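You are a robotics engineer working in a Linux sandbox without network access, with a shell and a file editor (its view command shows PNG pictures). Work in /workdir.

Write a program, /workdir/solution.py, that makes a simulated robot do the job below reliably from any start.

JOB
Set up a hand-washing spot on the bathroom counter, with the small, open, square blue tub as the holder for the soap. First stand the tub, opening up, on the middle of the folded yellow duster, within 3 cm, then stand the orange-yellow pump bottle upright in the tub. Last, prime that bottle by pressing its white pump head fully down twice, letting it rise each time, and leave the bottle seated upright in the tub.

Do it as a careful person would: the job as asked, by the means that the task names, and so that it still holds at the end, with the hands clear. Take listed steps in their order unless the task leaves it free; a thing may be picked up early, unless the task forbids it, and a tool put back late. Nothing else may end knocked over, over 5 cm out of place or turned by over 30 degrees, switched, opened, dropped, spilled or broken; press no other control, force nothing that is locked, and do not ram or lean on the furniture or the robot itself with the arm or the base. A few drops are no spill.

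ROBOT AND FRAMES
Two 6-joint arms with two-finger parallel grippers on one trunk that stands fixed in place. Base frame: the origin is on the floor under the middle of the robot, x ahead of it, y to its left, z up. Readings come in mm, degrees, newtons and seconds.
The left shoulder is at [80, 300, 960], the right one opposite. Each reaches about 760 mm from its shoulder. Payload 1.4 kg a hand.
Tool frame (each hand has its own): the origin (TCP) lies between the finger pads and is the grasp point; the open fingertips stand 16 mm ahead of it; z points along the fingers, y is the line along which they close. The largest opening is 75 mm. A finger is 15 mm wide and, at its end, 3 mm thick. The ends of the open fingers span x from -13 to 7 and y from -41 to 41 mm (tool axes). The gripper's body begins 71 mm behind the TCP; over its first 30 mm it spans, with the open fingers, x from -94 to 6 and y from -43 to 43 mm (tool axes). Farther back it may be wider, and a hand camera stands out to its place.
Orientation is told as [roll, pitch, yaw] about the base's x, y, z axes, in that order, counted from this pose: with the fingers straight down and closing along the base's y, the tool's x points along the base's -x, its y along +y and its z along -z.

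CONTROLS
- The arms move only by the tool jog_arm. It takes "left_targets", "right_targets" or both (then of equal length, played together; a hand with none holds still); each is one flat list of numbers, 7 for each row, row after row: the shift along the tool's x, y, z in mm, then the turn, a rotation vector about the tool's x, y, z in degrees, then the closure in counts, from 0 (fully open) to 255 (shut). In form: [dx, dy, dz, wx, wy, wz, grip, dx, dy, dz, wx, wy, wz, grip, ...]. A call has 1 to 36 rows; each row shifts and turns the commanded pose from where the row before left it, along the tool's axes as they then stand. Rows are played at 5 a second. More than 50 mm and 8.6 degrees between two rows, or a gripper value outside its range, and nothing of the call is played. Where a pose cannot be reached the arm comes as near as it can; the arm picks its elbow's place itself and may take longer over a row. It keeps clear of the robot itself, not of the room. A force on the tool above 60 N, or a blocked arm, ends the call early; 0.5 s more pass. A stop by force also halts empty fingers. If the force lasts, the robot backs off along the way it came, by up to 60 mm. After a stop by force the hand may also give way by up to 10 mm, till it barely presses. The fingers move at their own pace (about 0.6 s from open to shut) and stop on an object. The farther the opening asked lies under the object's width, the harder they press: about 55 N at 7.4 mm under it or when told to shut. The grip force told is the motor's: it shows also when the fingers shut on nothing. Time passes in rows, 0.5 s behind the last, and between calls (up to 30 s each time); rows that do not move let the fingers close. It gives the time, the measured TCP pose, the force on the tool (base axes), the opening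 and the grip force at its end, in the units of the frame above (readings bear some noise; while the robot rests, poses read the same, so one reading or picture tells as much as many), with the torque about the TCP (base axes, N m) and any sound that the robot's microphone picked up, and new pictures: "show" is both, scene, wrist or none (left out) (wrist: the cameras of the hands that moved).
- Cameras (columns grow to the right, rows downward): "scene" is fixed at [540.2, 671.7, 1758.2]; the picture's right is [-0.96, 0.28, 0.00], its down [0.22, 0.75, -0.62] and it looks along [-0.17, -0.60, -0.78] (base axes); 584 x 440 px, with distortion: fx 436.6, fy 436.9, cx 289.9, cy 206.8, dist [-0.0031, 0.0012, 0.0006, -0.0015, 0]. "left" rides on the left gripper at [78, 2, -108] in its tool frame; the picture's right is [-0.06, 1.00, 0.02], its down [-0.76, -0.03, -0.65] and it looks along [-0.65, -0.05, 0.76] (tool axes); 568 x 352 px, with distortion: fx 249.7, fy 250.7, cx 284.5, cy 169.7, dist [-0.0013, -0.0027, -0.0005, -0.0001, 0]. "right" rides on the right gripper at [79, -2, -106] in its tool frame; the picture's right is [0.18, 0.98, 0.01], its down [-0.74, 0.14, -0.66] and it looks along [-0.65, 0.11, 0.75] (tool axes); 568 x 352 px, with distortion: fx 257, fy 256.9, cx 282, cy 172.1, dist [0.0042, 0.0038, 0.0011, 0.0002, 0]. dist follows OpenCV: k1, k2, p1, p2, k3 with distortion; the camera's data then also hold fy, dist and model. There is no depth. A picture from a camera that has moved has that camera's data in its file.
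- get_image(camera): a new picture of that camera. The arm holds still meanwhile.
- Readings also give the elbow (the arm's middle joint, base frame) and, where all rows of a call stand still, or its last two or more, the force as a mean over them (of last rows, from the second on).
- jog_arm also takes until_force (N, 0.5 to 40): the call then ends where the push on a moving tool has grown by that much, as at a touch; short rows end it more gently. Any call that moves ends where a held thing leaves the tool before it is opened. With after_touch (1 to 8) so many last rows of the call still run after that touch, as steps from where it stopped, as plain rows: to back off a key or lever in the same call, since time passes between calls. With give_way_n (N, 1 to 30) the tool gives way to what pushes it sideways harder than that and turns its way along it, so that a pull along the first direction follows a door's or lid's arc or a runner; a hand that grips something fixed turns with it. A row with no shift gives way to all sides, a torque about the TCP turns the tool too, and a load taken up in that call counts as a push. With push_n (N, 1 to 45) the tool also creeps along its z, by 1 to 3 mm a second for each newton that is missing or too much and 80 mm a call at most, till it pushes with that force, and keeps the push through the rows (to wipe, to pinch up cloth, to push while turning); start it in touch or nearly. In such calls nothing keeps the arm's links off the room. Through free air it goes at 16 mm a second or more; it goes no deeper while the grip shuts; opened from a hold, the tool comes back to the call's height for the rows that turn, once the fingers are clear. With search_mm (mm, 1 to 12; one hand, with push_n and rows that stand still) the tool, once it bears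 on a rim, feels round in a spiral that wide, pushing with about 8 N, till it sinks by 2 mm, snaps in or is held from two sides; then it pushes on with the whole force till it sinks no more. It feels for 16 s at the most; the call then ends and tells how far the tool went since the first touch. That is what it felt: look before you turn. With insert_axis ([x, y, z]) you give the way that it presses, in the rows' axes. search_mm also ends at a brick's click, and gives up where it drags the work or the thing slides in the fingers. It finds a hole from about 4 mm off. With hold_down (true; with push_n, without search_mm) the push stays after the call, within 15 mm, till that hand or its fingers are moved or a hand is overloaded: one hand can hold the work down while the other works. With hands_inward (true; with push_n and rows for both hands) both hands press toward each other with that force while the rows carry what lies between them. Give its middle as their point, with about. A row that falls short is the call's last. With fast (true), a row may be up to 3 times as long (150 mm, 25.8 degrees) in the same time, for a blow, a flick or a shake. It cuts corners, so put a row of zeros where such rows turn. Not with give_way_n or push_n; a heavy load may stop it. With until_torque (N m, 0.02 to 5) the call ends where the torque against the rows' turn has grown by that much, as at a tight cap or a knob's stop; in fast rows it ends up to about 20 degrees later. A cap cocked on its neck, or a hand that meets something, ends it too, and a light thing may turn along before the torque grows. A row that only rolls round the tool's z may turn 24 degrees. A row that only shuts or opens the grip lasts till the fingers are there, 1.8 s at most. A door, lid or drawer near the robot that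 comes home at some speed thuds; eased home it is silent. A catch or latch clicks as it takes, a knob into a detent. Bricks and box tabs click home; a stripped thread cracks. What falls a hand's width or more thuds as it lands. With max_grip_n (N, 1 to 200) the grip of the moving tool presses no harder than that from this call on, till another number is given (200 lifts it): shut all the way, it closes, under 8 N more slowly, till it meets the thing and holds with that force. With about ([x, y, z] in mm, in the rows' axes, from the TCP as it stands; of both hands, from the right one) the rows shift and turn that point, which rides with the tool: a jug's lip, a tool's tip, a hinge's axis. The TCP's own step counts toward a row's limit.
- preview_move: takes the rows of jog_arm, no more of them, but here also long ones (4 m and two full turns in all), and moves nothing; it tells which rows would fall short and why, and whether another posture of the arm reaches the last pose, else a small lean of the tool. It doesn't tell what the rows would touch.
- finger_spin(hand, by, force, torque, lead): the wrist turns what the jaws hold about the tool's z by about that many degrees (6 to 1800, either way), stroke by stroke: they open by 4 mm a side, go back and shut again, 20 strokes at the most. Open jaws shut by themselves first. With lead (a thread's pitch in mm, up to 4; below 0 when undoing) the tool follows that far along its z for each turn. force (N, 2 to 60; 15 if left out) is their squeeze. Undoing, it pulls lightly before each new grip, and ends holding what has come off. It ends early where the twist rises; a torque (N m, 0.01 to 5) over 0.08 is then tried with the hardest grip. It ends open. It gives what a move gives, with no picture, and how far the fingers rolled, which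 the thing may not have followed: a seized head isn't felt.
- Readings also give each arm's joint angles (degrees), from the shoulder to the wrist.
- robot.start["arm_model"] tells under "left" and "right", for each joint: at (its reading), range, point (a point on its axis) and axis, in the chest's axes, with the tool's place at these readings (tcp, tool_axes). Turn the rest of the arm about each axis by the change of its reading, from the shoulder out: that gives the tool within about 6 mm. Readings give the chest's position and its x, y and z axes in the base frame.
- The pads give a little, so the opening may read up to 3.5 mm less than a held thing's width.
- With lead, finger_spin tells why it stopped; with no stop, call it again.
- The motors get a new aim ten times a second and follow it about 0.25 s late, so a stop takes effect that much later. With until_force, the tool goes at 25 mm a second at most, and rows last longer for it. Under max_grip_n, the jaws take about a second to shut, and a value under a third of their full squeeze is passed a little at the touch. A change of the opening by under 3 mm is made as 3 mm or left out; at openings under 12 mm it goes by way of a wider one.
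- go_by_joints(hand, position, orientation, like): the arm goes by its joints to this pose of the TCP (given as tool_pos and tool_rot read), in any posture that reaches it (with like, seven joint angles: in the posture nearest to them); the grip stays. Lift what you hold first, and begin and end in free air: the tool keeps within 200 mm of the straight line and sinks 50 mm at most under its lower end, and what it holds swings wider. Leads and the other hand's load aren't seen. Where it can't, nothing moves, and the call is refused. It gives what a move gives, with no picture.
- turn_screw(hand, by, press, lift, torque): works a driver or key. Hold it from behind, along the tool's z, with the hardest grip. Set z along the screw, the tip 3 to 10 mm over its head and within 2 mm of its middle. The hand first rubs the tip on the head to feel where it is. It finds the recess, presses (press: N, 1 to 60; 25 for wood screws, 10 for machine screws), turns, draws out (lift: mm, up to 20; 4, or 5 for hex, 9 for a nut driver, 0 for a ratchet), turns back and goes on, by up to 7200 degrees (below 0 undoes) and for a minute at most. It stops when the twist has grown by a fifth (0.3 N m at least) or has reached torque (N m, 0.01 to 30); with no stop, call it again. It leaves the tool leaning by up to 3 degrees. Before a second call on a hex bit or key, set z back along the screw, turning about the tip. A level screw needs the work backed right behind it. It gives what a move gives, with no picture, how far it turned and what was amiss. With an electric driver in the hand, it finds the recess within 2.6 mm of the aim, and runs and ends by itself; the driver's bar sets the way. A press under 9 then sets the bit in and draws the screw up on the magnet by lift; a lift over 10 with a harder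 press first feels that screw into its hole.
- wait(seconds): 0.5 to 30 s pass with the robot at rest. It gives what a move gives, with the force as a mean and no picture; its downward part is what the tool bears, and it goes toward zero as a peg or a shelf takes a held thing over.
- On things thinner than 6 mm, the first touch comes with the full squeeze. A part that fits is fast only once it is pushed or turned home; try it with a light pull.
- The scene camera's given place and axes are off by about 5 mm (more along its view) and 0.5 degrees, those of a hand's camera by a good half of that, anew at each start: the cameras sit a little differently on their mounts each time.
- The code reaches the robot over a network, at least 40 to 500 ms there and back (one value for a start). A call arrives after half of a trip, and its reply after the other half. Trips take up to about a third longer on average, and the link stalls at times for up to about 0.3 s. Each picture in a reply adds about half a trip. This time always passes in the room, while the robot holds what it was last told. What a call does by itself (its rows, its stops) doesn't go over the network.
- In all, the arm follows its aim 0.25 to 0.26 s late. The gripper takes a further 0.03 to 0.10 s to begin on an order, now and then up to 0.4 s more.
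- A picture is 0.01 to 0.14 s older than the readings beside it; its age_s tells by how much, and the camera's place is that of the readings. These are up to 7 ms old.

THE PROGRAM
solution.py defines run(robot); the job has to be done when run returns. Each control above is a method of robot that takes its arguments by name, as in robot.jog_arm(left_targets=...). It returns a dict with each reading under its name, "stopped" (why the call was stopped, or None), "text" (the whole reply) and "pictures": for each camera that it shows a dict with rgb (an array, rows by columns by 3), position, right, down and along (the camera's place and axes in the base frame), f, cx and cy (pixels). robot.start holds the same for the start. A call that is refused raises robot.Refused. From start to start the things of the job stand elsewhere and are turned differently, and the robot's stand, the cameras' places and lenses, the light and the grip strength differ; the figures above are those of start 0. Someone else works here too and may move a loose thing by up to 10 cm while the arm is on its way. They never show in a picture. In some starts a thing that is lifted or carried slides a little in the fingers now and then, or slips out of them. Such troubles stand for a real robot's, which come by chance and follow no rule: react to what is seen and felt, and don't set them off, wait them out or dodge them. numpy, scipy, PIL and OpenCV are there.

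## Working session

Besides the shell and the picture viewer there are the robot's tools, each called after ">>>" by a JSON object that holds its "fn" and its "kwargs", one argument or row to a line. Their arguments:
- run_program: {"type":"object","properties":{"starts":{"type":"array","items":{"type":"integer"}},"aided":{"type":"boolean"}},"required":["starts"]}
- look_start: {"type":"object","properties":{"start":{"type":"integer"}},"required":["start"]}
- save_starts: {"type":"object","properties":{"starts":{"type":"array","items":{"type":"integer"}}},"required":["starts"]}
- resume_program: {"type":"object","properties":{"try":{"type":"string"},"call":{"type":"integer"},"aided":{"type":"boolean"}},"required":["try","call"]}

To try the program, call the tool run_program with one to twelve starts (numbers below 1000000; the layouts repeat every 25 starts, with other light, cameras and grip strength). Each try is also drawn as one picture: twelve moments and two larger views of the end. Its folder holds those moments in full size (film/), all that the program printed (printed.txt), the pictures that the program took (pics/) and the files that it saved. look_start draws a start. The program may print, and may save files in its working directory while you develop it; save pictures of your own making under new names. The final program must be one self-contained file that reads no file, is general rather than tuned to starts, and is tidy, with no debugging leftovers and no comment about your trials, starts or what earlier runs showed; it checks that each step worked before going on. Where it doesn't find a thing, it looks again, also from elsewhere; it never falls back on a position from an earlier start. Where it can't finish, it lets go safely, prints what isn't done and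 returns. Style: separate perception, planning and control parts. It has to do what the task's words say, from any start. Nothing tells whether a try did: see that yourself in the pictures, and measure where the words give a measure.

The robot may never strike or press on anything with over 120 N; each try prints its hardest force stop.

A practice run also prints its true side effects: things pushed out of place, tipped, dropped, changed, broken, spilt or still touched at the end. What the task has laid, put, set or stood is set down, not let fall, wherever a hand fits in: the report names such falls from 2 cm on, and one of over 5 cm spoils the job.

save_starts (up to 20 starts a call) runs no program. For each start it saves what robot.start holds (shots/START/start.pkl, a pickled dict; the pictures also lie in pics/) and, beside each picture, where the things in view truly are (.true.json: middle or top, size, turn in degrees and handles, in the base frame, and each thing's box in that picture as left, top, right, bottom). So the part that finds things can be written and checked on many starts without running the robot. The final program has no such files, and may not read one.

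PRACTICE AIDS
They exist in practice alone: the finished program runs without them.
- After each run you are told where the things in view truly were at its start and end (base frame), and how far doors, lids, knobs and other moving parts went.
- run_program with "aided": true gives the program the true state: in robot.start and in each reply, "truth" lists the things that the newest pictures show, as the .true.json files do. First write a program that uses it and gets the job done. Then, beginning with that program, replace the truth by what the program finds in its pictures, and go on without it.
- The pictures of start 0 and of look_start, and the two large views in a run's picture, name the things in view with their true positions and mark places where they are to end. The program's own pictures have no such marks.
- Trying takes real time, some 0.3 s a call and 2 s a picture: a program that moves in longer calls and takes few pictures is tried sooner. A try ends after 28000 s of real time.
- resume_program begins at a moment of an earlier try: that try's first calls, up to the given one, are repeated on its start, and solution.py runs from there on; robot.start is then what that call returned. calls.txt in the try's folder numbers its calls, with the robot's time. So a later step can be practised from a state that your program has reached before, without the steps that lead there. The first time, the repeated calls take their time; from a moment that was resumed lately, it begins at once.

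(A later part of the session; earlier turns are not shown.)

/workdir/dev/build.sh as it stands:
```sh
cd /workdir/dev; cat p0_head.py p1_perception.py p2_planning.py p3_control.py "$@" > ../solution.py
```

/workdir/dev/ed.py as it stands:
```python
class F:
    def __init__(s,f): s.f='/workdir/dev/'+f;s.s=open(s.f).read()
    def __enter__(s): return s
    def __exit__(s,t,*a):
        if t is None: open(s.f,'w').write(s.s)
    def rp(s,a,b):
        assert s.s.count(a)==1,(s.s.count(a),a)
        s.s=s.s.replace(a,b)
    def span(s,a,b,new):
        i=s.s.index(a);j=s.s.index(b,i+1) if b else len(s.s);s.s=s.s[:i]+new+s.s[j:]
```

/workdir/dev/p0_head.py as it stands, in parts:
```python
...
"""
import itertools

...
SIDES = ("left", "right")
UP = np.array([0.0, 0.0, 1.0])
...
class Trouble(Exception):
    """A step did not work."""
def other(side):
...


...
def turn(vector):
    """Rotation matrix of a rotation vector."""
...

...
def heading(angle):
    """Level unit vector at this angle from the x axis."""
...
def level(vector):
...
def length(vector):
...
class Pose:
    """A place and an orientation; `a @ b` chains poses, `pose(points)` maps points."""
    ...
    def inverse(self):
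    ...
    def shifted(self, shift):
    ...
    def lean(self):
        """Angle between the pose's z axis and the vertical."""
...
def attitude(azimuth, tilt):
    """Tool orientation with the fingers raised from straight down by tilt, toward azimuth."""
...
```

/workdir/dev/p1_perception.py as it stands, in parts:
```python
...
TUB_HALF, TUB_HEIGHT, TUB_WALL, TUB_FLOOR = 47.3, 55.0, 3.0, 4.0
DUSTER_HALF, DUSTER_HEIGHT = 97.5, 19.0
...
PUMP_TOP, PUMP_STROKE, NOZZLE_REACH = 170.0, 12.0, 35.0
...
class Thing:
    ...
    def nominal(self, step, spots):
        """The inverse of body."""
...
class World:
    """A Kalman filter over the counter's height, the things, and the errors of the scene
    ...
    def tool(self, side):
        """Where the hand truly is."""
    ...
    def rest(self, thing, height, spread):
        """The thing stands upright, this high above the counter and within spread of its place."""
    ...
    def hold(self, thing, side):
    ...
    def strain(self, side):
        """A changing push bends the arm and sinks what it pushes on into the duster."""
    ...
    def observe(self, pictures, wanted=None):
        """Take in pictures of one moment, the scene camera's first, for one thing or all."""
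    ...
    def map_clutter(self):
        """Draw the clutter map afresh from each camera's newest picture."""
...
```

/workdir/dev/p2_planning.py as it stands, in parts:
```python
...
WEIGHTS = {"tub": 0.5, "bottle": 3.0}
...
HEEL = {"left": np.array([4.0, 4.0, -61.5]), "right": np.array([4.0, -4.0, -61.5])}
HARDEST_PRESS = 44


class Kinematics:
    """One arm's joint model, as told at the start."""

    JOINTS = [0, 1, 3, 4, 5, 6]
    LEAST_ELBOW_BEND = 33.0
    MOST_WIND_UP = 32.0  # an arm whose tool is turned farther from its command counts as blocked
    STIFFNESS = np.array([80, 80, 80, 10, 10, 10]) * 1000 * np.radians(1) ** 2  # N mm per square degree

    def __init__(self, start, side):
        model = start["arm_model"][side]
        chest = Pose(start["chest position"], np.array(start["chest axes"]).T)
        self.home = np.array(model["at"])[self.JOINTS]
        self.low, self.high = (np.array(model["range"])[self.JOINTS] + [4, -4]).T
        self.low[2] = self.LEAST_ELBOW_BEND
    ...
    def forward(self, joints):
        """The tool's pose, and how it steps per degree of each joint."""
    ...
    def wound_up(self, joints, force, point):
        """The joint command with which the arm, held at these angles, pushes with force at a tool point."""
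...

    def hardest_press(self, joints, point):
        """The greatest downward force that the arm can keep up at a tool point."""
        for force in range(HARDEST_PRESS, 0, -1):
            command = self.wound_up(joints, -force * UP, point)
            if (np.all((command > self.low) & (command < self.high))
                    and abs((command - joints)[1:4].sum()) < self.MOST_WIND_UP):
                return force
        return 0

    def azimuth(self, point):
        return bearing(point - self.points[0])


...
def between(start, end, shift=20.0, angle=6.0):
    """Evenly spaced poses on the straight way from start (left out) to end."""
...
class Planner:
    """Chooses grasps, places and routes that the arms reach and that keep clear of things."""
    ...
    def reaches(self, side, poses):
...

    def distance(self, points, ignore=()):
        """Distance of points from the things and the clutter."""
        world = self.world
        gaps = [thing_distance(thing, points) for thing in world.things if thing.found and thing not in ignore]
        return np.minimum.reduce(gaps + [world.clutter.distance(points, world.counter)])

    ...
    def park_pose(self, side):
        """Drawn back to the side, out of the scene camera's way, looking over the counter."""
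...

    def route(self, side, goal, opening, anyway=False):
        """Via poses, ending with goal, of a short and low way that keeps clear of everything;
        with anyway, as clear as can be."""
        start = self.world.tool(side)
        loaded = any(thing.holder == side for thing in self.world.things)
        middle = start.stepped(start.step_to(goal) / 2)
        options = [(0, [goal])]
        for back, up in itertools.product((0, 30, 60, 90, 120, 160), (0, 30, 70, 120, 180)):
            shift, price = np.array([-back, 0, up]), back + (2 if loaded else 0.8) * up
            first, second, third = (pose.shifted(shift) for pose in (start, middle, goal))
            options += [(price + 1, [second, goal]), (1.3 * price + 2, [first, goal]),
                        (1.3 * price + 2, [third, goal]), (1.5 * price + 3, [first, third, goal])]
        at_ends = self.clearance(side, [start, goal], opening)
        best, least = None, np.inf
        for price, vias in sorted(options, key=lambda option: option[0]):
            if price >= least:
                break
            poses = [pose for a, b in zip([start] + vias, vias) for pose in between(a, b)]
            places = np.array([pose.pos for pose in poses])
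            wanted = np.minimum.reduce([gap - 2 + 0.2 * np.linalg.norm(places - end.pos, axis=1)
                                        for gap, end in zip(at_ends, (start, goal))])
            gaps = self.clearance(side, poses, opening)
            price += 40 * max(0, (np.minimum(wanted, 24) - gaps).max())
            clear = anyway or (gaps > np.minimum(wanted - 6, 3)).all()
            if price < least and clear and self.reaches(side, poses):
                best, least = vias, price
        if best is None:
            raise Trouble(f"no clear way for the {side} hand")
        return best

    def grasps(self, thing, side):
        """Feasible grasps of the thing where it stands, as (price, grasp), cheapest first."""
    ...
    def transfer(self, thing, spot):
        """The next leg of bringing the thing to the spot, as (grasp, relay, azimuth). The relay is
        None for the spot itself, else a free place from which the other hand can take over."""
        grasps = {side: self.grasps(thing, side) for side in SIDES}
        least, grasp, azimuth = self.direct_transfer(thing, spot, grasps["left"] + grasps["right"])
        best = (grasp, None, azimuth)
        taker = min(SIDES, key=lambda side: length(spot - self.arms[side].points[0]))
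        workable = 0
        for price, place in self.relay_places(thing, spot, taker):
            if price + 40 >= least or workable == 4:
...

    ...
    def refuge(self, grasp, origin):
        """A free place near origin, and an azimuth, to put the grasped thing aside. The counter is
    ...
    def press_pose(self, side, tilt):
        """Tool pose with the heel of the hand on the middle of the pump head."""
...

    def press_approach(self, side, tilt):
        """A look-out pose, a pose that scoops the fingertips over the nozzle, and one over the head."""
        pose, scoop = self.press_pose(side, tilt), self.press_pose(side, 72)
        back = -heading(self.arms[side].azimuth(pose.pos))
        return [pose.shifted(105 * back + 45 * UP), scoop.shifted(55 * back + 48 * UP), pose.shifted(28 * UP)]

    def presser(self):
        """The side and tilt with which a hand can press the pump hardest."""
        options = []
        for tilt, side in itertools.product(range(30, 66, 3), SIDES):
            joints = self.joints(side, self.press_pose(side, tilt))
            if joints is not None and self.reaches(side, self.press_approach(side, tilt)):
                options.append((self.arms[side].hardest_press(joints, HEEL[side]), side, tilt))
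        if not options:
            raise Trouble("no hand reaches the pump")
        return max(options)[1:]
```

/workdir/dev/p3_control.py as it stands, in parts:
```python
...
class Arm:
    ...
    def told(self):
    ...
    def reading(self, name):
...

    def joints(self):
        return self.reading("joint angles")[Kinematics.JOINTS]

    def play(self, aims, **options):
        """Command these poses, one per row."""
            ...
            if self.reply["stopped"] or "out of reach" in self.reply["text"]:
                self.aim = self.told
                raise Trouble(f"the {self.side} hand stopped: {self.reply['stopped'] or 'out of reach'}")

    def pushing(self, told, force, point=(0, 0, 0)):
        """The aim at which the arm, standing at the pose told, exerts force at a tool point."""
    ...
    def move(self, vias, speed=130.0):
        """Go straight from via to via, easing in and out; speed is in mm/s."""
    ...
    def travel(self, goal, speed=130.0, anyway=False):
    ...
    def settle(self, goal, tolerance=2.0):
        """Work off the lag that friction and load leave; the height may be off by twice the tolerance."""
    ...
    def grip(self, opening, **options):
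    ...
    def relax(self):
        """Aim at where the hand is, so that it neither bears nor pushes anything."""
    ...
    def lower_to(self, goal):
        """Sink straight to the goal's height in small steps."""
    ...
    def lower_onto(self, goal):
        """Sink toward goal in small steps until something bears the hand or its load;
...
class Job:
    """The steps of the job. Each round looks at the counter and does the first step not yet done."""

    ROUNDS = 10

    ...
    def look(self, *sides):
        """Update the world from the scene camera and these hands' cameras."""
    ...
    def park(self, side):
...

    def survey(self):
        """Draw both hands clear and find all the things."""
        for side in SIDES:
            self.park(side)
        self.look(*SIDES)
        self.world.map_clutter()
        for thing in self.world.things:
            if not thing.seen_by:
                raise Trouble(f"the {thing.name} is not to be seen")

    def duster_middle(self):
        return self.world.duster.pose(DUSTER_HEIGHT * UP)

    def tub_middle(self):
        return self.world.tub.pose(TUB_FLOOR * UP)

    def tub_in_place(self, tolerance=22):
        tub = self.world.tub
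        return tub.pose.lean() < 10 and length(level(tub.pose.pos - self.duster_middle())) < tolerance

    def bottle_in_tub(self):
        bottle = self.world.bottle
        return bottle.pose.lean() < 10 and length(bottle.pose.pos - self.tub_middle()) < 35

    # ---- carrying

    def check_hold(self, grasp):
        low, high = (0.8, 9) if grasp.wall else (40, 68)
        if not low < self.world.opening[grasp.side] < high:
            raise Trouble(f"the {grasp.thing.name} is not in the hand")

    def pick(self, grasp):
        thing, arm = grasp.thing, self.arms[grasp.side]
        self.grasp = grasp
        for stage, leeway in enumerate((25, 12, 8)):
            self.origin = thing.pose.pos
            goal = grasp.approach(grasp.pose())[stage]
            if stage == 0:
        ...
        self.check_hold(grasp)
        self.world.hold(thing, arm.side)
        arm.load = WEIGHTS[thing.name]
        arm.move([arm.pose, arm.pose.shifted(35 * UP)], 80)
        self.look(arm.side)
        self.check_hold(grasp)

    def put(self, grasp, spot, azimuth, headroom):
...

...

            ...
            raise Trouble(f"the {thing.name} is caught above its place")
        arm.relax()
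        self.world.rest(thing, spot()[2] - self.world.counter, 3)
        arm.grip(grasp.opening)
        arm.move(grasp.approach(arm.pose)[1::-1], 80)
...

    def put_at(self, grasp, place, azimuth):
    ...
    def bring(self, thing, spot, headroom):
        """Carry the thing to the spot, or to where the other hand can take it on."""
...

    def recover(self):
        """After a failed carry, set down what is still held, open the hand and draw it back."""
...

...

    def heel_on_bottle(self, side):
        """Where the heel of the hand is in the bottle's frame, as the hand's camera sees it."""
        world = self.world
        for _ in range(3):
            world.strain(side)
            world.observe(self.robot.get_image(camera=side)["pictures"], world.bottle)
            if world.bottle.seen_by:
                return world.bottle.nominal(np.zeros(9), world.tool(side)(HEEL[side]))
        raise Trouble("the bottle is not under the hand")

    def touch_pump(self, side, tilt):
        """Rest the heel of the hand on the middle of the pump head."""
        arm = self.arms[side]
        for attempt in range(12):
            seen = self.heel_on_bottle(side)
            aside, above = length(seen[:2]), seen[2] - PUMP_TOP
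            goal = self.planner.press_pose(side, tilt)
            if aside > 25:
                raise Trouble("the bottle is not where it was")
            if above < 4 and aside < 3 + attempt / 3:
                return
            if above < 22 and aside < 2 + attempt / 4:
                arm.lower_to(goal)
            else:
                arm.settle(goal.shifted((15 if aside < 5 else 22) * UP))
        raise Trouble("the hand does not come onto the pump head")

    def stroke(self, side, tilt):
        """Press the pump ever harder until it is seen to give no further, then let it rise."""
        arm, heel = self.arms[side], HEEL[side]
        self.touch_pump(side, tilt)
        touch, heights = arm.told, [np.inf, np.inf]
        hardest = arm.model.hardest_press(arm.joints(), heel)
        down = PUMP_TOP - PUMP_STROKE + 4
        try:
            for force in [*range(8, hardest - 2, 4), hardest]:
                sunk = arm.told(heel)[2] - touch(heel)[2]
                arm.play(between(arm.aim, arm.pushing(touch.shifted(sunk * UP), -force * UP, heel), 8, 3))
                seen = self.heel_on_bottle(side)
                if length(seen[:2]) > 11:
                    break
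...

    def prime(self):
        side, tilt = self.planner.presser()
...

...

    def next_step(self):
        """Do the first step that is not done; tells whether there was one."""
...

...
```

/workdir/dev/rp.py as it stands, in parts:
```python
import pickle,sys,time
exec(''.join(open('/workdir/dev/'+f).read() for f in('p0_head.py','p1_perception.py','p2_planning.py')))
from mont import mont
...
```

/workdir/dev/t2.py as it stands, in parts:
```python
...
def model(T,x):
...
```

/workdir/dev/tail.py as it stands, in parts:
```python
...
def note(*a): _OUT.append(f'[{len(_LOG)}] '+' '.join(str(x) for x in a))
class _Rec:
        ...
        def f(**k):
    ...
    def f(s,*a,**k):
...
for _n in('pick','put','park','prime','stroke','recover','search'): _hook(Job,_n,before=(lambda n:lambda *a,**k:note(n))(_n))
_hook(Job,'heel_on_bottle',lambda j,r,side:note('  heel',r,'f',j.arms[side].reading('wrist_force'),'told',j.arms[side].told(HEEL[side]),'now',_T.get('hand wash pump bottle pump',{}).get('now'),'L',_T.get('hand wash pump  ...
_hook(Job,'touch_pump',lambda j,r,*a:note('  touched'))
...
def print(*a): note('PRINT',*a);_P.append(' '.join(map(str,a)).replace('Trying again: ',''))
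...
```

```bash
cd /workdir/dev && cat > e9.py <<'EOF'
from ed import F
with F('p2_planning.py') as f:
    f.rp("HARDEST_PRESS = 44\n","PRESS_FORCES = range(8, 49, 4)\n")
    f.rp("MOST_WIND_UP = 32.0","MOST_WIND_UP = 31.5")
    f.span('    def hardest_press(self','    def azimuth(self','''    def pressing(self, pose, force, point):
        """The command with which the tool at pose presses down at one of its points, with the force
        or as hard as it can. It rolls forward over that point as far as it must to spare the wrist."""
        best, axis = (0, pose), heading(self.azimuth(pose.pos) + 90)
        for roll in range(15):
            rotation = turn(roll * axis) @ pose.rot
            joints = self.inverse(Pose(pose(point) - rotation @ point, rotation))
            if joints is None or best[0] == force:
                break
            per_newton = self.wound_up(joints, -UP, point) - joints
            most = min(force, self.MOST_WIND_UP / abs(per_newton[1:4].sum()))
            best = most, self.forward(joints + most * per_newton)[0]
        return best[1]

''')
    f.rp('''    def route(self''','''    def search_poses(self, side):
        """Other places before the counter from which a hand's camera overlooks it."""
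        sign = 1 if side == "left" else -1
        shoulder = self.arms[side].points[1]
        return [Pose(shoulder + [ahead, sign * out, up], attitude(sign * azimuth, tilt))
                for ahead, out, up, azimuth, tilt in ((210, 0, 130, 15, 25), (220, -140, 110, -45, 30))]

    def route(self''')
    f.span('    def press_approach(self',None,'''    def press_approach(self, side, tilt):
        """A look-out pose, a pose that scoops the fingertips over the nozzle, and one over the head."""
        pose, scoop = self.press_pose(side, tilt), self.press_pose(side, 72)
        back = -heading(self.arms[side].azimuth(pose.pos))
        return [pose.shifted(105 * back + 45 * UP), scoop.shifted(55 * back + 48 * UP),
                pose.shifted((5 + 13 / np.tan(np.radians(tilt))) * UP)]

    def presser(self):
        """The side and the least tilt with which a hand reaches the pump; steep hands press hardest."""
        first = self.nearest_side(self.world.bottle.pose.pos)
        for tilt, side in itertools.product(range(30, 66, 3), (first, other(first))):
            if self.reaches(side, self.press_approach(side, tilt) + [self.press_pose(side, tilt)]):
                return side, tilt
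        raise Trouble("no hand reaches the pump")


''')
    f.rp("taker = min(SIDES, key=lambda side: length(spot - self.arms[side].points[0]))","taker = self.nearest_side(spot)")
    f.rp('''    def distance(self, points, ignore=()):''','''    def nearest_side(self, point):
        return min(SIDES, key=lambda side: length(point - self.arms[side].points[0]))

    def drawn_in(self, point, reach, most):
        """The point, moved by no more than most toward the nearest shoulder if it lies beyond reach."""
        way = level(point - self.arms[self.nearest_side(point)].points[0])
        return point - np.clip(length(way) - reach, 0, most) * way / length(way)

    def distance(self, points, ignore=()):''')
with F('p3_control.py') as f:
    f.rp('''                self.aim = self.told
                raise Trouble(f"the {self.side} hand stopped: {self.reply['stopped'] or 'out of reach'}")
''','''                self.aim = self.told
            if self.reply["stopped"]:
                raise Trouble(self.reply["stopped"].split(";")[0])
''')
    f.rp('''    def joints(self):
        return self.reading("joint angles")[Kinematics.JOINTS]

''','')
    f.span('    def survey(self):','    # ---- carrying','''    def survey(self):
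        """Draw both hands clear and find all the things, from other places too if need be."""
        for side in SIDES:
            self.park(side)
        self.look(*SIDES)
        missing = [thing for thing in self.world.things if not thing.seen_by]
        if len(missing) < len(self.world.things):
            self.world.map_clutter()
        for side in SIDES:
            for pose in self.planner.search_poses(side):
                if missing:
                    self.arms[side].travel(pose, 170, anyway=True)
                    self.look(side)
                    missing = [thing for thing in missing if not thing.seen_by]
            self.park(side)
        if missing:
            raise Trouble(f"the {missing[0].name} is not to be seen")

    def tub_spot(self):
        """The duster's middle, or a little short of it where the arm would be too stretched to pump."""
        return self.planner.drawn_in(self.world.duster.pose(DUSTER_HEIGHT * UP), 495, 11)

    def bottle_spot(self):
        """A little short of the tub's middle, since a soft hand sets things down forward."""
        if not self.tub_in_place():
            raise Trouble("the tub is no longer on the middle of the duster")
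        return self.planner.drawn_in(self.world.tub.pose(TUB_FLOOR * UP), 0, 4)

    def tub_in_place(self, tolerance=28):
        tub, middle = self.world.tub.pose, self.world.duster.pose(DUSTER_HEIGHT * UP)
        return tub.lean() < 10 and length(level(tub.pos - middle)) < tolerance

    def bottle_in_tub(self, lean=10):
        bottle, floor = self.world.bottle.pose, self.world.tub.pose(TUB_FLOOR * UP)
        return bottle.lean() < lean and length(bottle.pos - floor) < 38

''')
    f.rp('''        self.world.hold(thing, arm.side)
        arm.load = WEIGHTS[thing.name]
        arm.move([arm.pose, arm.pose.shifted(35 * UP)], 80)
''','''        lift = 75 if self.bottle_in_tub(60) else 35
        self.world.hold(thing, arm.side)
        arm.load = WEIGHTS[thing.name]
        arm.move([arm.pose, arm.pose.shifted(lift * UP)], 80)
''')
    f.rp('''    def recover(self):''','''    def empty_tub(self):
        """Stand the bottle on the counter, so that the tub can be moved."""
        bottle = self.world.bottle
        options = [option for side in SIDES for option in self.planner.grasps(bottle, side)]
        if not options:
            raise Trouble("no hand reaches the bottle in the tub")
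        _, grasp = min(options, key=lambda option: option[0])
        place, azimuth = self.planner.refuge(grasp, bottle.pose.pos)
        self.pick(grasp)
        self.put_at(grasp, place, azimuth)

    def recover(self):''')
    f.span('    def heel_on_bottle(self','    def prime(self','''    def heel_on_bottle(self, side):
        """How far the heel of the hand is beside and above the risen pump head, by the hand's camera."""
        world = self.world
        for _ in range(3):
            world.strain(side)
            world.observe(self.robot.get_image(camera=side)["pictures"], world.bottle)
            if world.bottle.seen_by:
                break
        x, y, z = world.bottle.nominal(np.zeros(9), world.tool(side)(HEEL[side]))
        return np.hypot(x, y), z - PUMP_TOP

    def touch_pump(self, side, tilt):
        """Rest the heel of the hand on the middle of the pump head."""
        arm, bottle = self.arms[side], self.world.bottle
        for attempt in range(12):
            beside, above = self.heel_on_bottle(side)
            goal = self.planner.press_pose(side, tilt)
            if beside > 25 or (attempt and not bottle.seen_by):
                raise Trouble("the bottle is not under the hand")
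            if bottle.seen_by and above < 4 and beside < 3 + attempt / 3:
                return
            if bottle.seen_by and above < 22 and beside < 2 + attempt / 4:
                arm.lower_to(goal)
            else:
                arm.settle(goal.shifted(13 * UP) if beside < 5 else self.planner.press_approach(side, tilt)[-1])
        raise Trouble("the hand does not come onto the pump head")

    def stroke(self, side, tilt):
        """Press the pump ever harder until it is seen to give no further, then let it rise."""
        world, arm, heel = self.world, self.arms[side], HEEL[side]
        self.touch_pump(side, tilt)
        touch, unbent, depths = arm.told, world.error[side], [0, 0]
        nearly_down = PUMP_STROKE - 4
        try:
            for force in PRESS_FORCES:
                sunk = touch.shifted((arm.told(heel) - touch(heel)) * UP)
                arm.play(between(arm.aim, arm.model.pressing(sunk, force, heel), 8, 3))
                beside, above = self.heel_on_bottle(side)
                if beside > 11:
                    break
                if world.bottle.seen_by:
                    depths.append(-above)
                if depths[-1] > nearly_down and depths[-1] - depths[-3] < 1.5:
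                    break
        finally:
            self.strokes += max(depths) > nearly_down
            world.error[side] = unbent
            arm.play(between(arm.aim, touch, 12, 3))
            arm.settle(self.planner.press_pose(side, tilt).shifted(15 * UP))
        if max(depths) <= nearly_down:
            raise Trouble("the pump did not go fully down")
        if self.heel_on_bottle(side)[1] < 4:
            raise Trouble("the hand did not come off the pump")

''')
    f.span('    def next_step(self):',None,'''    def steps_left(self):
        """The steps that are not done, as far as the newest pictures tell."""
        found = all(thing.found and not thing.holder for thing in self.world.things)
        bottle = found and self.bottle_in_tub()
        done = {"stand the tub on the duster": found and self.tub_in_place(27 if bottle else 21),
                "stand the bottle in the tub": bottle,
                "press the pump twice": self.strokes >= 2}
        return list(itertools.dropwhile(done.get, done))

    def place_tub(self):
        if self.bottle_in_tub(60):
            self.empty_tub()
        else:
            self.bring(self.world.tub, self.tub_spot, 20)

    def place_bottle(self):
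        self.bring(self.world.bottle, self.bottle_spot, TUB_HEIGHT + 11)

    def let_go(self):
        """Lower what is still held onto whatever is below it, and open the hand."""
        for thing in self.world.things:
            if thing.holder:
                arm = self.arms[thing.holder]
                arm.lower_onto(arm.pose.shifted((self.world.counter + DUSTER_HEIGHT - thing.pose.pos[2]) * UP))
                self.leave(self.grasp, thing.pose.pos[2] - self.world.counter)

    def give_up(self):
        for action in (self.recover, self.let_go, self.survey):
            with contextlib.suppress(Trouble):
                action()
        print("Not done:", "; ".join(self.steps_left()) or "a last check of the result")

    def do(self):
        self.world.observe({"scene": self.robot.start["pictures"]["scene"]})
        for side, arm in self.arms.items():
            with contextlib.suppress(Trouble):
                arm.move([arm.pose.shifted(100 * UP), self.planner.park_pose(side)])
        steps = (self.place_tub, self.place_bottle, self.prime)
        for _ in range(self.ROUNDS):
            try:
                self.recover()
                self.survey()
                if not self.steps_left():
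                    print("Done.")
                    return
                steps[-len(self.steps_left())]()
            except Trouble as trouble:
                print(f"Trying again: {trouble}")
        self.give_up()


def run(robot):
    Job(robot).do()
''')
    f.rp("ROUNDS = 10","ROUNDS = 14")
    f.rp('''        arm.relax()
        self.world.rest(thing, spot()[2] - self.world.counter, 3)
        arm.grip(grasp.opening)''','''        self.leave(grasp, spot()[2] - self.world.counter)

    def leave(self, grasp, height):
        """Let go of a thing that stands this high above the counter, and draw the hand back."""
        arm = self.arms[grasp.side]
        arm.relax()
        self.world.rest(grasp.thing, height, 3)
        arm.grip(grasp.opening)''')
with F('p0_head.py') as f: f.rp("import itertools","import contextlib\nimport itertools")
with F('tail.py') as f:
    f.rp("note('  heel',r,","note('  heel',j.world.bottle.nominal(np.zeros(9),j.world.tool(side)(HEEL[side])),")
    f.rp("'now',_T","'' if j.world.bottle.seen_by else 'UNSEEN','now',_T")
EOF
python e9.py && sh build.sh tail.py && python - <<'EOF'
from rp import *
s=pickle.load(open('../shots/0/start.pkl','rb'));w=World(s);w.observe({'scene':s['pictures']['scene']});p=Planner(s,w)
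for side in SIDES: print([p.joints(side,x) for x in p.search_poses(side)])
EOF
```

```text
[array([  2.3, -16.4,  93.4,  79. ,  97.2,  15.8]), array([ 27.5, -12.9,  97.4,  66.7,  81.4, -15.3])]
[array([  2.2, -16.4,  93.4,  79. ,  97.2,  15.7]), array([ 27.4, -12.9,  97.4,  66.7,  81.3, -15.3])]
```

```bash
cd /workdir/dev && cat > e10.py <<'EOF'
from ed import F
with F('p3_control.py') as f:
    f.rp("        nearly_down = PUMP_STROKE - 4\n","        full = False\n")
    f.rp('''                if depths[-1] > nearly_down and depths[-1] - depths[-3] < 1.5:
                    break
''','''                at_rest = depths[-1] > PUMP_STROKE - 4 and depths[-1] - depths[-3] < 1.5
                full = at_rest or max(depths) > PUMP_STROKE - 1
                if at_rest:
                    break
''')
    f.rp("self.strokes += max(depths) > nearly_down","self.strokes += full")
    f.rp("if max(depths) <= nearly_down:","if not full:")
EOF
python e10.py && sh build.sh tail.py
```

```text
(no output)
```

>>> {"fn": "run_program", "kwargs": {
  "starts": [10,35,36,61,28,29,30,31],
  "aided": true
}}

```text
start 10: the program ran to its end; ended at 182 s after 184 calls; force stops 0; side effects: none; picture: runs/016_start10/film.png
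truly, at the start (base frame, mm): detergent cup middle [499.0, -349.0, 903.0], turned -80.0 degrees; folded duster middle [536.0, 175.0, 885.0]; hand wash pump bottle middle [564.0, -73.0, 944.0], turned -57.0 degrees; washer cup top [499.0, -349.0, 880.0], turned -80.0 degrees; hand wash pump bottle pump middle [560.0, -76.0, 1039.0], slid to -0.0 (shut 0.0, open 12.0); dental retainer middle [693.0, 297.0, 880.0], turned -44.0 degrees; spectacles middle [717.0, 133.0, 896.0], turned -97.0 degrees; counter top right drawer middle [575.0, -656.0, 707.0], slid to 0.0 (shut 0.0, open 391.0); toothbrush middle [746.0, 442.0, 883.0], turned -99.0 degrees; toothbrush middle [780.0, 448.0, 883.0], turned -95.0 degrees; silver bangle middle [669.0, -17.0, 880.0], turned -56.0 degrees; ultrasonic cleaner start button middle [768.0, 81.0, 923.0], slid to -0.0 (shut 0.0, open 3.0)
truly, at the end (base frame, mm): detergent cup middle [535.0, 180.0, 915.0], turned -15.0 degrees; folded duster middle [536.0, 175.0, 884.0]; hand wash pump bottle middle [534.0, 173.0, 960.0], turned -26.0 degrees; washer cup top [536.0, 180.0, 892.0], turned -15.0 degrees; hand wash pump bottle pump middle [532.0, 168.0, 1056.0], slid to -0.0 (shut 0.0, open 12.0)
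truly, parts that move: hand wash pump bottle pump slides from 0 (shut) to 12 (open) mm: -0 at the start, -0 to 12 on the way, -0 at the end; counter top right drawer slides from 0 (shut) to 391 (open) mm: 0 at the start, 0 to 0 on the way, 0 at the end; ultrasonic cleaner start button slides from 0 (shut) to 3 (open) mm: -0 at the start, -0 to -0 on the way, -0 at the end; hair dryer switch slides from 0 (shut) to 18 (open) mm: 0 at the start, 0 to 0 on the way, 0 at the end; facial steamer switch slides from 0 (shut) to 12 (open) mm: 0 at the start, 0 to 0 on the way, 0 at the end; straightener jaw turns from 0 (shut) to 10 (open) degrees: -0 at the start, -0 to -0 on the way, -0 at the end; ultrasonic cleaner lid turns from 0 (shut) to 98 (open) degrees: -0 at the start, -0 to -0 on the way, -0 at the end; ultraviolet steriliser start button slides from 0 (shut) to 3 (open) mm: -0 at the start, -0 to -0 on the way, -0 at the end
Done. x1

start 35: the program ran to its end; ended at 324 s after 245 calls; force stops 0; side effects: none; picture: runs/016_start35/film.png
truly, at the start (base frame, mm): detergent cup middle [499.0, -349.0, 903.0], turned -80.0 degrees; folded duster middle [536.0, 175.0, 885.0]; hand wash pump bottle middle [564.0, -73.0, 944.0], turned -57.0 degrees; washer cup top [499.0, -349.0, 880.0], turned -80.0 degrees; hand wash pump bottle pump middle [560.0, -76.0, 1039.0], slid to -0.0 (shut 0.0, open 12.0); dental retainer middle [693.0, 297.0, 880.0], turned -44.0 degrees; spectacles middle [717.0, 133.0, 896.0], turned -97.0 degrees; counter top right drawer middle [575.0, -656.0, 707.0], slid to 0.0 (shut 0.0, open 391.0); toothbrush middle [746.0, 442.0, 883.0], turned -99.0 degrees; toothbrush middle [780.0, 448.0, 883.0],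 turned -95.0 degrees; silver bangle middle [669.0, -17.0, 880.0], turned -56.0 degrees; ultrasonic cleaner start button middle [768.0, 81.0, 923.0], slid to -0.0 (shut 0.0, open 3.0)
truly, at the end (base frame, mm): detergent cup middle [538.0, 178.0, 915.0], turned -14.0 degrees; folded duster middle [536.0, 175.0, 884.0]; hand wash pump bottle middle [533.0, 167.0, 960.0], turned 11.0 degrees; washer cup top [538.0, 178.0, 892.0], turned -14.0 degrees; hand wash pump bottle pump middle [533.0, 162.0, 1056.0], slid to -0.0 (shut 0.0, open 12.0)
truly, parts that move: hand wash pump bottle pump slides from 0 (shut) to 12 (open) mm: -0 at the start, -0 to 12 on the way, -0 at the end; counter top right drawer slides from 0 (shut) to 391 (open) mm: 0 at the start, 0 to 0 on the way, 0 at the end; ultrasonic cleaner start button slides from 0 (shut) to 3 (open) mm: -0 at the start, -0 to -0 on the way, -0 at the end; hair dryer switch slides from 0 (shut) to 18 (open) mm: 0 at the start, 0 to 0 on the way, 0 at the end; facial steamer switch slides from 0 (shut) to 12 (open) mm: 0 at the start, 0 to 0 on the way, 0 at the end; straightener jaw turns from 0 (shut) to 10 (open) degrees: -0 at the start, -0 to -0 on the way, -0 at the end; counter right door turns from 0 (shut) to 105 (open) degrees: 0 at the start, 0 to 0 on the way, 0 at the end; ultrasonic cleaner lid turns from 0 (shut) to 98 (open) degrees: -0 at the start, -0 to -0 on the way, -0 at the end
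the tub is not where it was x1 / stopped in row 8 (left hand): the held thing left the tool x1 / Done. x1

start 36: the program ran to its end; ended at 272 s after 188 calls; force stops 0; side effects: none; picture: runs/016_start36/film.png
truly, at the start (base frame, mm): detergent cup middle [481.0, -303.0, 905.0], turned -8.0 degrees; folded duster middle [573.0, 282.0, 888.0]; hand wash pump bottle middle [602.0, 25.0, 946.0], turned -131.0 degrees; washer cup top [481.0, -303.0, 882.0], turned -8.0 degrees; hand wash pump bottle pump middle [598.0, 29.0, 1042.0], slid to -0.0 (shut 0.0, open 12.0); spectacles middle [706.0, 207.0, 899.0], turned -97.0 degrees; dental retainer middle [748.0, 357.0, 882.0], turned 0.0 degrees; rinsing cup middle [671.0, -173.0, 915.0], turned 47.0 degrees; silver bangle middle [704.0, 61.0, 882.0], turned -7.0 degrees; ultrasonic cleaner start button middle [757.0, 156.0, 925.0], slid to -0.0 (shut 0.0, open 3.0); tablet middle [643.0, -99.0, 884.0], turned -62.0 degrees; pill dish middle [644.0, -84.0, 883.0], turned 46.0 degrees; toothbrush middle [733.0, 516.0, 885.0], turned -99.0 degrees; tablet middle [658.0, -81.0, 884.0], turned 154.0 degrees; counter top right drawer middle [569.0, -582.0, 709.0], slid to 0.0 (shut 0.0, open 391.0); ultraviolet steriliser start button middle [805.0, 422.0, 910.0], slid to -0.0 (shut 0.0, open 3.0)
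truly, at the end (base frame, mm): detergent cup middle [563.0, 287.0, 918.0], turned 88.0 degrees; folded duster middle [573.0, 282.0, 886.0]; hand wash pump bottle middle [563.0, 285.0, 962.0], turned -106.0 degrees; washer cup top [563.0, 287.0, 894.0], turned 88.0 degrees; hand wash pump bottle pump middle [558.0, 287.0, 1058.0], slid to -0.0 (shut 0.0, open 12.0)
truly, parts that move: hand wash pump bottle pump slides from 0 (shut) to 12 (open) mm: -0 at the start, -0 to 12 on the way, -0 at the end; ultrasonic cleaner start button slides from 0 (shut) to 3 (open) mm: -0 at the start, -0 to -0 on the way, -0 at the end; counter top right drawer slides from 0 (shut) to 391 (open) mm: 0 at the start, 0 to 0 on the way, 0 at the end; ultraviolet steriliser start button slides from 0 (shut) to 3 (open) mm: -0 at the start, -0 to -0 on the way, -0 at the end; straightener jaw turns from 0 (shut) to 10 (open) degrees: -0 at the start, -0 to -0 on the way, -0 at the end; facial steamer switch slides from 0 (shut) to 12 (open) mm: 0 at the start, 0 to 0 on the way, 0 at the end; hair dryer switch slides from 0 (shut) to 18 (open) mm: 0 at the start, 0 to 0 on the way, 0 at the end; counter right door turns from 0 (shut) to 105 (open) degrees: 0 at the start, 0 to 0 on the way, 0 at the end
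Done. x1

start 61: the program ran to its end; ended at 191 s after 193 calls; force stops 0; side effects: none; picture: runs/016_start61/film.png
truly, at the start (base frame, mm): detergent cup middle [481.0, -303.0, 905.0], turned -8.0 degrees; folded duster middle [573.0, 282.0, 888.0]; hand wash pump bottle middle [602.0, 25.0, 946.0], turned -131.0 degrees; washer cup top [481.0, -303.0, 882.0], turned -8.0 degrees; hand wash pump bottle pump middle [598.0, 29.0, 1042.0], slid to -0.0 (shut 0.0, open 12.0); spectacles middle [706.0, 207.0, 899.0], turned -97.0 degrees; dental retainer middle [748.0, 357.0, 882.0], turned 0.0 degrees; rinsing cup middle [671.0, -173.0, 915.0], turned 47.0 degrees; tablet middle [643.0, -99.0, 884.0], turned -62.0 degrees; silver bangle middle [704.0, 61.0, 882.0], turned -7.0 degrees; ultrasonic cleaner start button middle [757.0, 156.0, 925.0], slid to -0.0 (shut 0.0, open 3.0); tablet middle [635.0, -75.0, 884.0], turned 46.0 degrees; pill dish middle [644.0, -84.0, 883.0], turned 46.0 degrees; toothbrush middle [733.0, 516.0, 885.0], turned -99.0 degrees; tablet middle [658.0, -81.0, 884.0], turned 154.0 degrees; counter top right drawer middle [569.0, -582.0, 709.0], slid to 0.0 (shut 0.0, open 391.0)
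truly, at the end (base frame, mm): detergent cup middle [562.0, 285.0, 918.0], turned 89.0 degrees; folded duster middle [573.0, 282.0, 886.0]; hand wash pump bottle middle [567.0, 290.0, 962.0], turned -106.0 degrees; washer cup top [562.0, 285.0, 894.0], turned 89.0 degrees; hand wash pump bottle pump middle [562.0, 292.0, 1058.0], slid to -0.0 (shut 0.0, open 12.0)
truly, parts that move: hand wash pump bottle pump slides from 0 (shut) to 12 (open) mm: -0 at the start, -0 to 11.5 on the way, -0 at the end; ultrasonic cleaner start button slides from 0 (shut) to 3 (open) mm: -0 at the start, -0 to -0 on the way, -0 at the end; counter top right drawer slides from 0 (shut) to 391 (open) mm: 0 at the start, 0 to 0 on the way, 0 at the end; hair dryer switch slides from 0 (shut) to 18 (open) mm: 0 at the start, 0 to 0 on the way, 0 at the end; facial steamer switch slides from 0 (shut) to 12 (open) mm: 0 at the start, 0 to 0 on the way, 0 at the end; straightener jaw turns from 0 (shut) to 10 (open) degrees: -0 at the start, -0 to -0 on the way, -0 at the end; ultrasonic cleaner lid turns from 0 (shut) to 98 (open) degrees: -0 at the start, -0 to -0 on the way, -0 at the end; ultraviolet steriliser start button slides from 0 (shut) to 3 (open) mm: -0 at the start, -0 to -0 on the way, -0 at the end
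Done. x1

start 28: the program ran to its end; ended at 226 s after 190 calls; force stops 0; side effects: none; picture: runs/016_start28/film.png
truly, at the start (base frame, mm): detergent cup middle [495.0, -160.0, 904.0], turned -2.0 degrees; folded duster middle [480.0, 325.0, 886.0]; hand wash pump bottle middle [525.0, 147.0, 944.0], turned -120.0 degrees; washer cup top [495.0, -160.0, 880.0], turned -2.0 degrees; hand wash pump bottle pump middle [521.0, 150.0, 1040.0], slid to -0.0 (shut 0.0, open 12.0); spectacles middle [623.0, 365.0, 897.0], turned -83.0 degrees; dental retainer middle [575.0, 517.0, 881.0], turned 27.0 degrees; counter top right drawer middle [670.0, -435.0, 707.0], slid to 0.0 (shut 0.0, open 391.0); silver bangle middle [673.0, 220.0, 880.0], turned 11.0 degrees; ultrasonic cleaner start button middle [685.0, 327.0, 923.0], slid to -0.0 (shut 0.0, open 3.0); tablet middle [631.0, 78.0, 882.0], turned 12.0 degrees; tablet middle [624.0, 53.0, 882.0], turned -96.0 degrees; pill dish middle [634.0, 65.0, 882.0], turned 12.0 degrees; tablet middle [647.0, 60.0, 882.0], turned 120.0 degrees; hair dryer middle [782.0, -194.0, 914.0], turned -83.0 degrees; counter left door middle [397.0, 317.0, 464.0], turned to 0.0 degrees (shut 0.0, open 105.0)
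truly, at the end (base frame, mm): detergent cup middle [482.0, 330.0, 916.0], turned 4.0 degrees; folded duster middle [480.0, 325.0, 885.0]; hand wash pump bottle middle [483.0, 328.0, 960.0], turned -108.0 degrees; washer cup top [482.0, 330.0, 892.0], turned 4.0 degrees; hand wash pump bottle pump middle [478.0, 329.0, 1056.0], slid to -0.0 (shut 0.0, open 12.0); dental retainer middle [575.0, 517.0, 881.0], turned 27.0 degrees; spectacles middle [623.0, 365.0, 897.0], turned -83.0 degrees
truly, parts that move: hand wash pump bottle pump slides from 0 (shut) to 12 (open) mm: -0 at the start, -0 to 12 on the way, -0 at the end; counter top right drawer slides from 0 (shut) to 391 (open) mm: 0 at the start, 0 to 0 on the way, 0 at the end; ultrasonic cleaner start button slides from 0 (shut) to 3 (open) mm: -0 at the start, -0 to -0 on the way, -0 at the end; counter left door turns from 0 (shut) to 105 (open) degrees: 0 at the start, 0 to 0 on the way, 0 at the end; hair dryer switch slides from 0 (shut) to 18 (open) mm: 0 at the start, 0 to 0 on the way, 0 at the end; facial steamer switch slides from 0 (shut) to 12 (open) mm: 0 at the start, 0 to 0 on the way, 0 at the end; ultrasonic cleaner lid turns from 0 (shut) to 98 (open) degrees: -0 at the start, -0 to -0 on the way, -0 at the end; ultraviolet steriliser start button slides from 0 (shut) to 3 (open) mm: -0 at the start, -0 to -0 on the way, -0 at the end
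Done. x1

start 29: the program ran to its end; ended at 173 s after 146 calls; force stops 0; side effects: none; picture: runs/016_start29/film.png
truly, at the start (base frame, mm): detergent cup middle [506.0, -136.0, 908.0], turned -7.0 degrees; folded duster middle [495.0, 153.0, 891.0]; hand wash pump bottle middle [490.0, -37.0, 949.0], turned 57.0 degrees; washer cup top [506.0, -136.0, 885.0], turned -7.0 degrees; hand wash pump bottle pump middle [494.0, -40.0, 1045.0], slid to -0.0 (shut 0.0, open 12.0); spectacles middle [670.0, 245.0, 902.0], turned -92.0 degrees; rinsing cup middle [664.0, -173.0, 919.0], turned -2.0 degrees; dental retainer middle [686.0, 390.0, 886.0], turned -2.0 degrees; tablet middle [640.0, -71.0, 887.0], turned -69.0 degrees; tablet middle [635.0, -46.0, 887.0], turned 39.0 degrees; pill dish middle [643.0, -56.0, 886.0], turned 39.0 degrees; counter top right drawer middle [592.0, -553.0, 712.0], slid to 0.0 (shut 0.0, open 391.0); silver bangle middle [679.0, 99.0, 885.0], turned -2.0 degrees; tablet middle [657.0, -54.0, 887.0], turned 147.0 degrees; ultrasonic cleaner start button middle [725.0, 197.0, 928.0], slid to -0.0 (shut 0.0, open 3.0); counter left door middle [439.0, 233.0, 469.0], turned to 0.0 degrees (shut 0.0, open 105.0)
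truly, at the end (base frame, mm): detergent cup middle [494.0, 152.0, 921.0], turned 35.0 degrees; folded duster middle [495.0, 153.0, 889.0]; hand wash pump bottle middle [488.0, 153.0, 965.0], turned 70.0 degrees; washer cup top [494.0, 152.0, 897.0], turned 35.0 degrees; hand wash pump bottle pump middle [493.0, 151.0, 1061.0], slid to -0.0 (shut 0.0, open 12.0)
truly, parts that move: hand wash pump bottle pump slides from 0 (shut) to 12 (open) mm: -0 at the start, -0 to 12 on the way, -0 at the end; counter top right drawer slides from 0 (shut) to 391 (open) mm: 0 at the start, 0 to 0 on the way, 0 at the end; ultrasonic cleaner start button slides from 0 (shut) to 3 (open) mm: -0 at the start, -0 to -0 on the way, -0 at the end; counter left door turns from 0 (shut) to 105 (open) degrees: 0 at the start, 0 to 0 on the way, 0 at the end; facial steamer switch slides from 0 (shut) to 12 (open) mm: 0 at the start, 0 to 0 on the way, 0 at the end; ultrasonic cleaner lid turns from 0 (shut) to 98 (open) degrees: -0 at the start, -0 to -0 on the way, -0 at the end
Done. x1

start 30: the program ran to its end; ended at 195 s after 201 calls; force stops 0; side effects: none; picture: runs/016_start30/film.png
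truly, at the start (base frame, mm): detergent cup middle [473.0, -182.0, 906.0], turned -43.0 degrees; folded duster middle [438.0, 273.0, 888.0]; hand wash pump bottle middle [507.0, 22.0, 946.0], turned -126.0 degrees; washer cup top [473.0, -182.0, 882.0], turned -43.0 degrees; hand wash pump bottle pump middle [502.0, 25.0, 1042.0], slid to -0.0 (shut 0.0, open 12.0); silver bangle middle [604.0, 144.0, 882.0], turned -46.0 degrees; spectacles middle [633.0, 284.0, 899.0], turned -91.0 degrees; tablet middle [598.0, 34.0, 884.0], turned -119.0 degrees; tablet middle [615.0, 54.0, 884.0], turned -11.0 degrees; pill dish middle [612.0, 41.0, 884.0], turned -11.0 degrees; tablet middle [622.0, 31.0, 884.0], turned 97.0 degrees; dental retainer middle [642.0, 447.0, 883.0], turned 1.0 degrees; ultrasonic cleaner start button middle [693.0, 257.0, 925.0], slid to -0.0 (shut 0.0, open 3.0); counter top right drawer middle [605.0, -500.0, 709.0], slid to 0.0 (shut 0.0, open 391.0); rinsing cup middle [682.0, -96.0, 916.0], turned -41.0 degrees; counter left door middle [405.0, 276.0, 466.0], turned to 0.0 degrees (shut 0.0, open 105.0)
truly, at the end (base frame, mm): detergent cup middle [445.0, 274.0, 918.0], turned -3.0 degrees; folded duster middle [438.0, 273.0, 886.0]; hand wash pump bottle middle [447.0, 267.0, 962.0], turned -103.0 degrees; washer cup top [445.0, 274.0, 895.0], turned -3.0 degrees; hand wash pump bottle pump middle [441.0, 268.0, 1058.0], slid to -0.0 (shut 0.0, open 12.0); spectacles middle [633.0, 284.0, 899.0], turned -91.0 degrees; dental retainer middle [642.0, 447.0, 883.0], turned 1.0 degrees; silver bangle middle [604.0, 144.0, 882.0], turned -46.0 degrees
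truly, parts that move: hand wash pump bottle pump slides from 0 (shut) to 12 (open) mm: -0 at the start, -0 to 12 on the way, -0 at the end; ultrasonic cleaner start button slides from 0 (shut) to 3 (open) mm: -0 at the start, -0 to -0 on the way, -0 at the end; counter top right drawer slides from 0 (shut) to 391 (open) mm: 0 at the start, 0 to 0 on the way, 0 at the end; counter left door turns from 0 (shut) to 105 (open) degrees: 0 at the start, 0 to 0 on the way, 0 at the end; hair dryer switch slides from 0 (shut) to 18 (open) mm: 0 at the start, 0 to 0 on the way, 0 at the end; facial steamer switch slides from 0 (shut) to 12 (open) mm: 0 at the start, 0 to 0 on the way, 0 at the end; ultrasonic cleaner lid turns from 0 (shut) to 98 (open) degrees: -0 at the start, -0 to -0 on the way, -0 at the end
Done. x1

start 31: the program ran to its end; ended at 188 s after 206 calls; force stops 0; side effects: none; picture: runs/016_start31/film.png
truly, at the start (base frame, mm): detergent cup middle [471.0, -132.0, 913.0], turned -97.0 degrees; folded duster middle [459.0, 219.0, 895.0]; hand wash pump bottle middle [583.0, 35.0, 953.0], turned 158.0 degrees; washer cup top [471.0, -132.0, 889.0], turned -97.0 degrees; hand wash pump bottle pump middle [585.0, 40.0, 1049.0], slid to -0.0 (shut 0.0, open 12.0); spectacles middle [614.0, 316.0, 906.0], turned -97.0 degrees; rinsing cup middle [638.0, -38.0, 923.0], turned 35.0 degrees; dental retainer middle [634.0, 456.0, 890.0], turned 7.0 degrees; silver bangle middle [663.0, 172.0, 889.0], turned 10.0 degrees; counter top right drawer middle [685.0, -490.0, 716.0], slid to 0.0 (shut 0.0, open 391.0); ultrasonic cleaner start button middle [702.0, 272.0, 932.0], slid to -0.0 (shut 0.0, open 3.0); tablet middle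 [648.0, 76.0, 891.0], turned -135.0 degrees; tablet middle [669.0, 91.0, 891.0], turned -27.0 degrees; pill dish middle [663.0, 80.0, 891.0], turned -27.0 degrees; counter left door middle [414.0, 264.0, 473.0], turned to 0.0 degrees (shut 0.0, open 105.0); tablet middle [670.0, 67.0, 891.0], turned 81.0 degrees
truly, at the end (base frame, mm): detergent cup middle [460.0, 223.0, 925.0], turned -11.0 degrees; folded duster middle [460.0, 220.0, 894.0]; hand wash pump bottle middle [462.0, 207.0, 970.0], turned 153.0 degrees; washer cup top [460.0, 223.0, 902.0], turned -11.0 degrees; hand wash pump bottle pump middle [465.0, 211.0, 1065.0], slid to -0.0 (shut 0.0, open 12.0); spectacles middle [614.0, 316.0, 906.0], turned -97.0 degrees; dental retainer middle [634.0, 456.0, 890.0], turned 7.0 degrees; toothbrush middle [597.0, 617.0, 894.0], turned -85.0 degrees
truly, parts that move: hand wash pump bottle pump slides from 0 (shut) to 12 (open) mm: -0 at the start, -0 to 12 on the way, -0 at the end; counter top right drawer slides from 0 (shut) to 391 (open) mm: 0 at the start, 0 to 0 on the way, 0 at the end; ultrasonic cleaner start button slides from 0 (shut) to 3 (open) mm: -0 at the start, -0 to -0 on the way, -0 at the end; counter left door turns from 0 (shut) to 105 (open) degrees: 0 at the start, 0 to 0 on the way, 0 at the end; facial steamer switch slides from 0 (shut) to 12 (open) mm: 0 at the start, 0 to 0 on the way, 0 at the end; hair dryer switch slides from 0 (shut) to 18 (open) mm: 0 at the start, 0 to 0 on the way, 0 at the end; counter right door turns from 0 (shut) to 105 (open) degrees: 0 at the start, 0 to 0 on the way, 0 at the end; ultrasonic cleaner lid turns from 0 (shut) to 98 (open) degrees: -0 at the start, -0 to -0 on the way, -0 at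 the end
the tub is not where it was x1 / Done. x1
```

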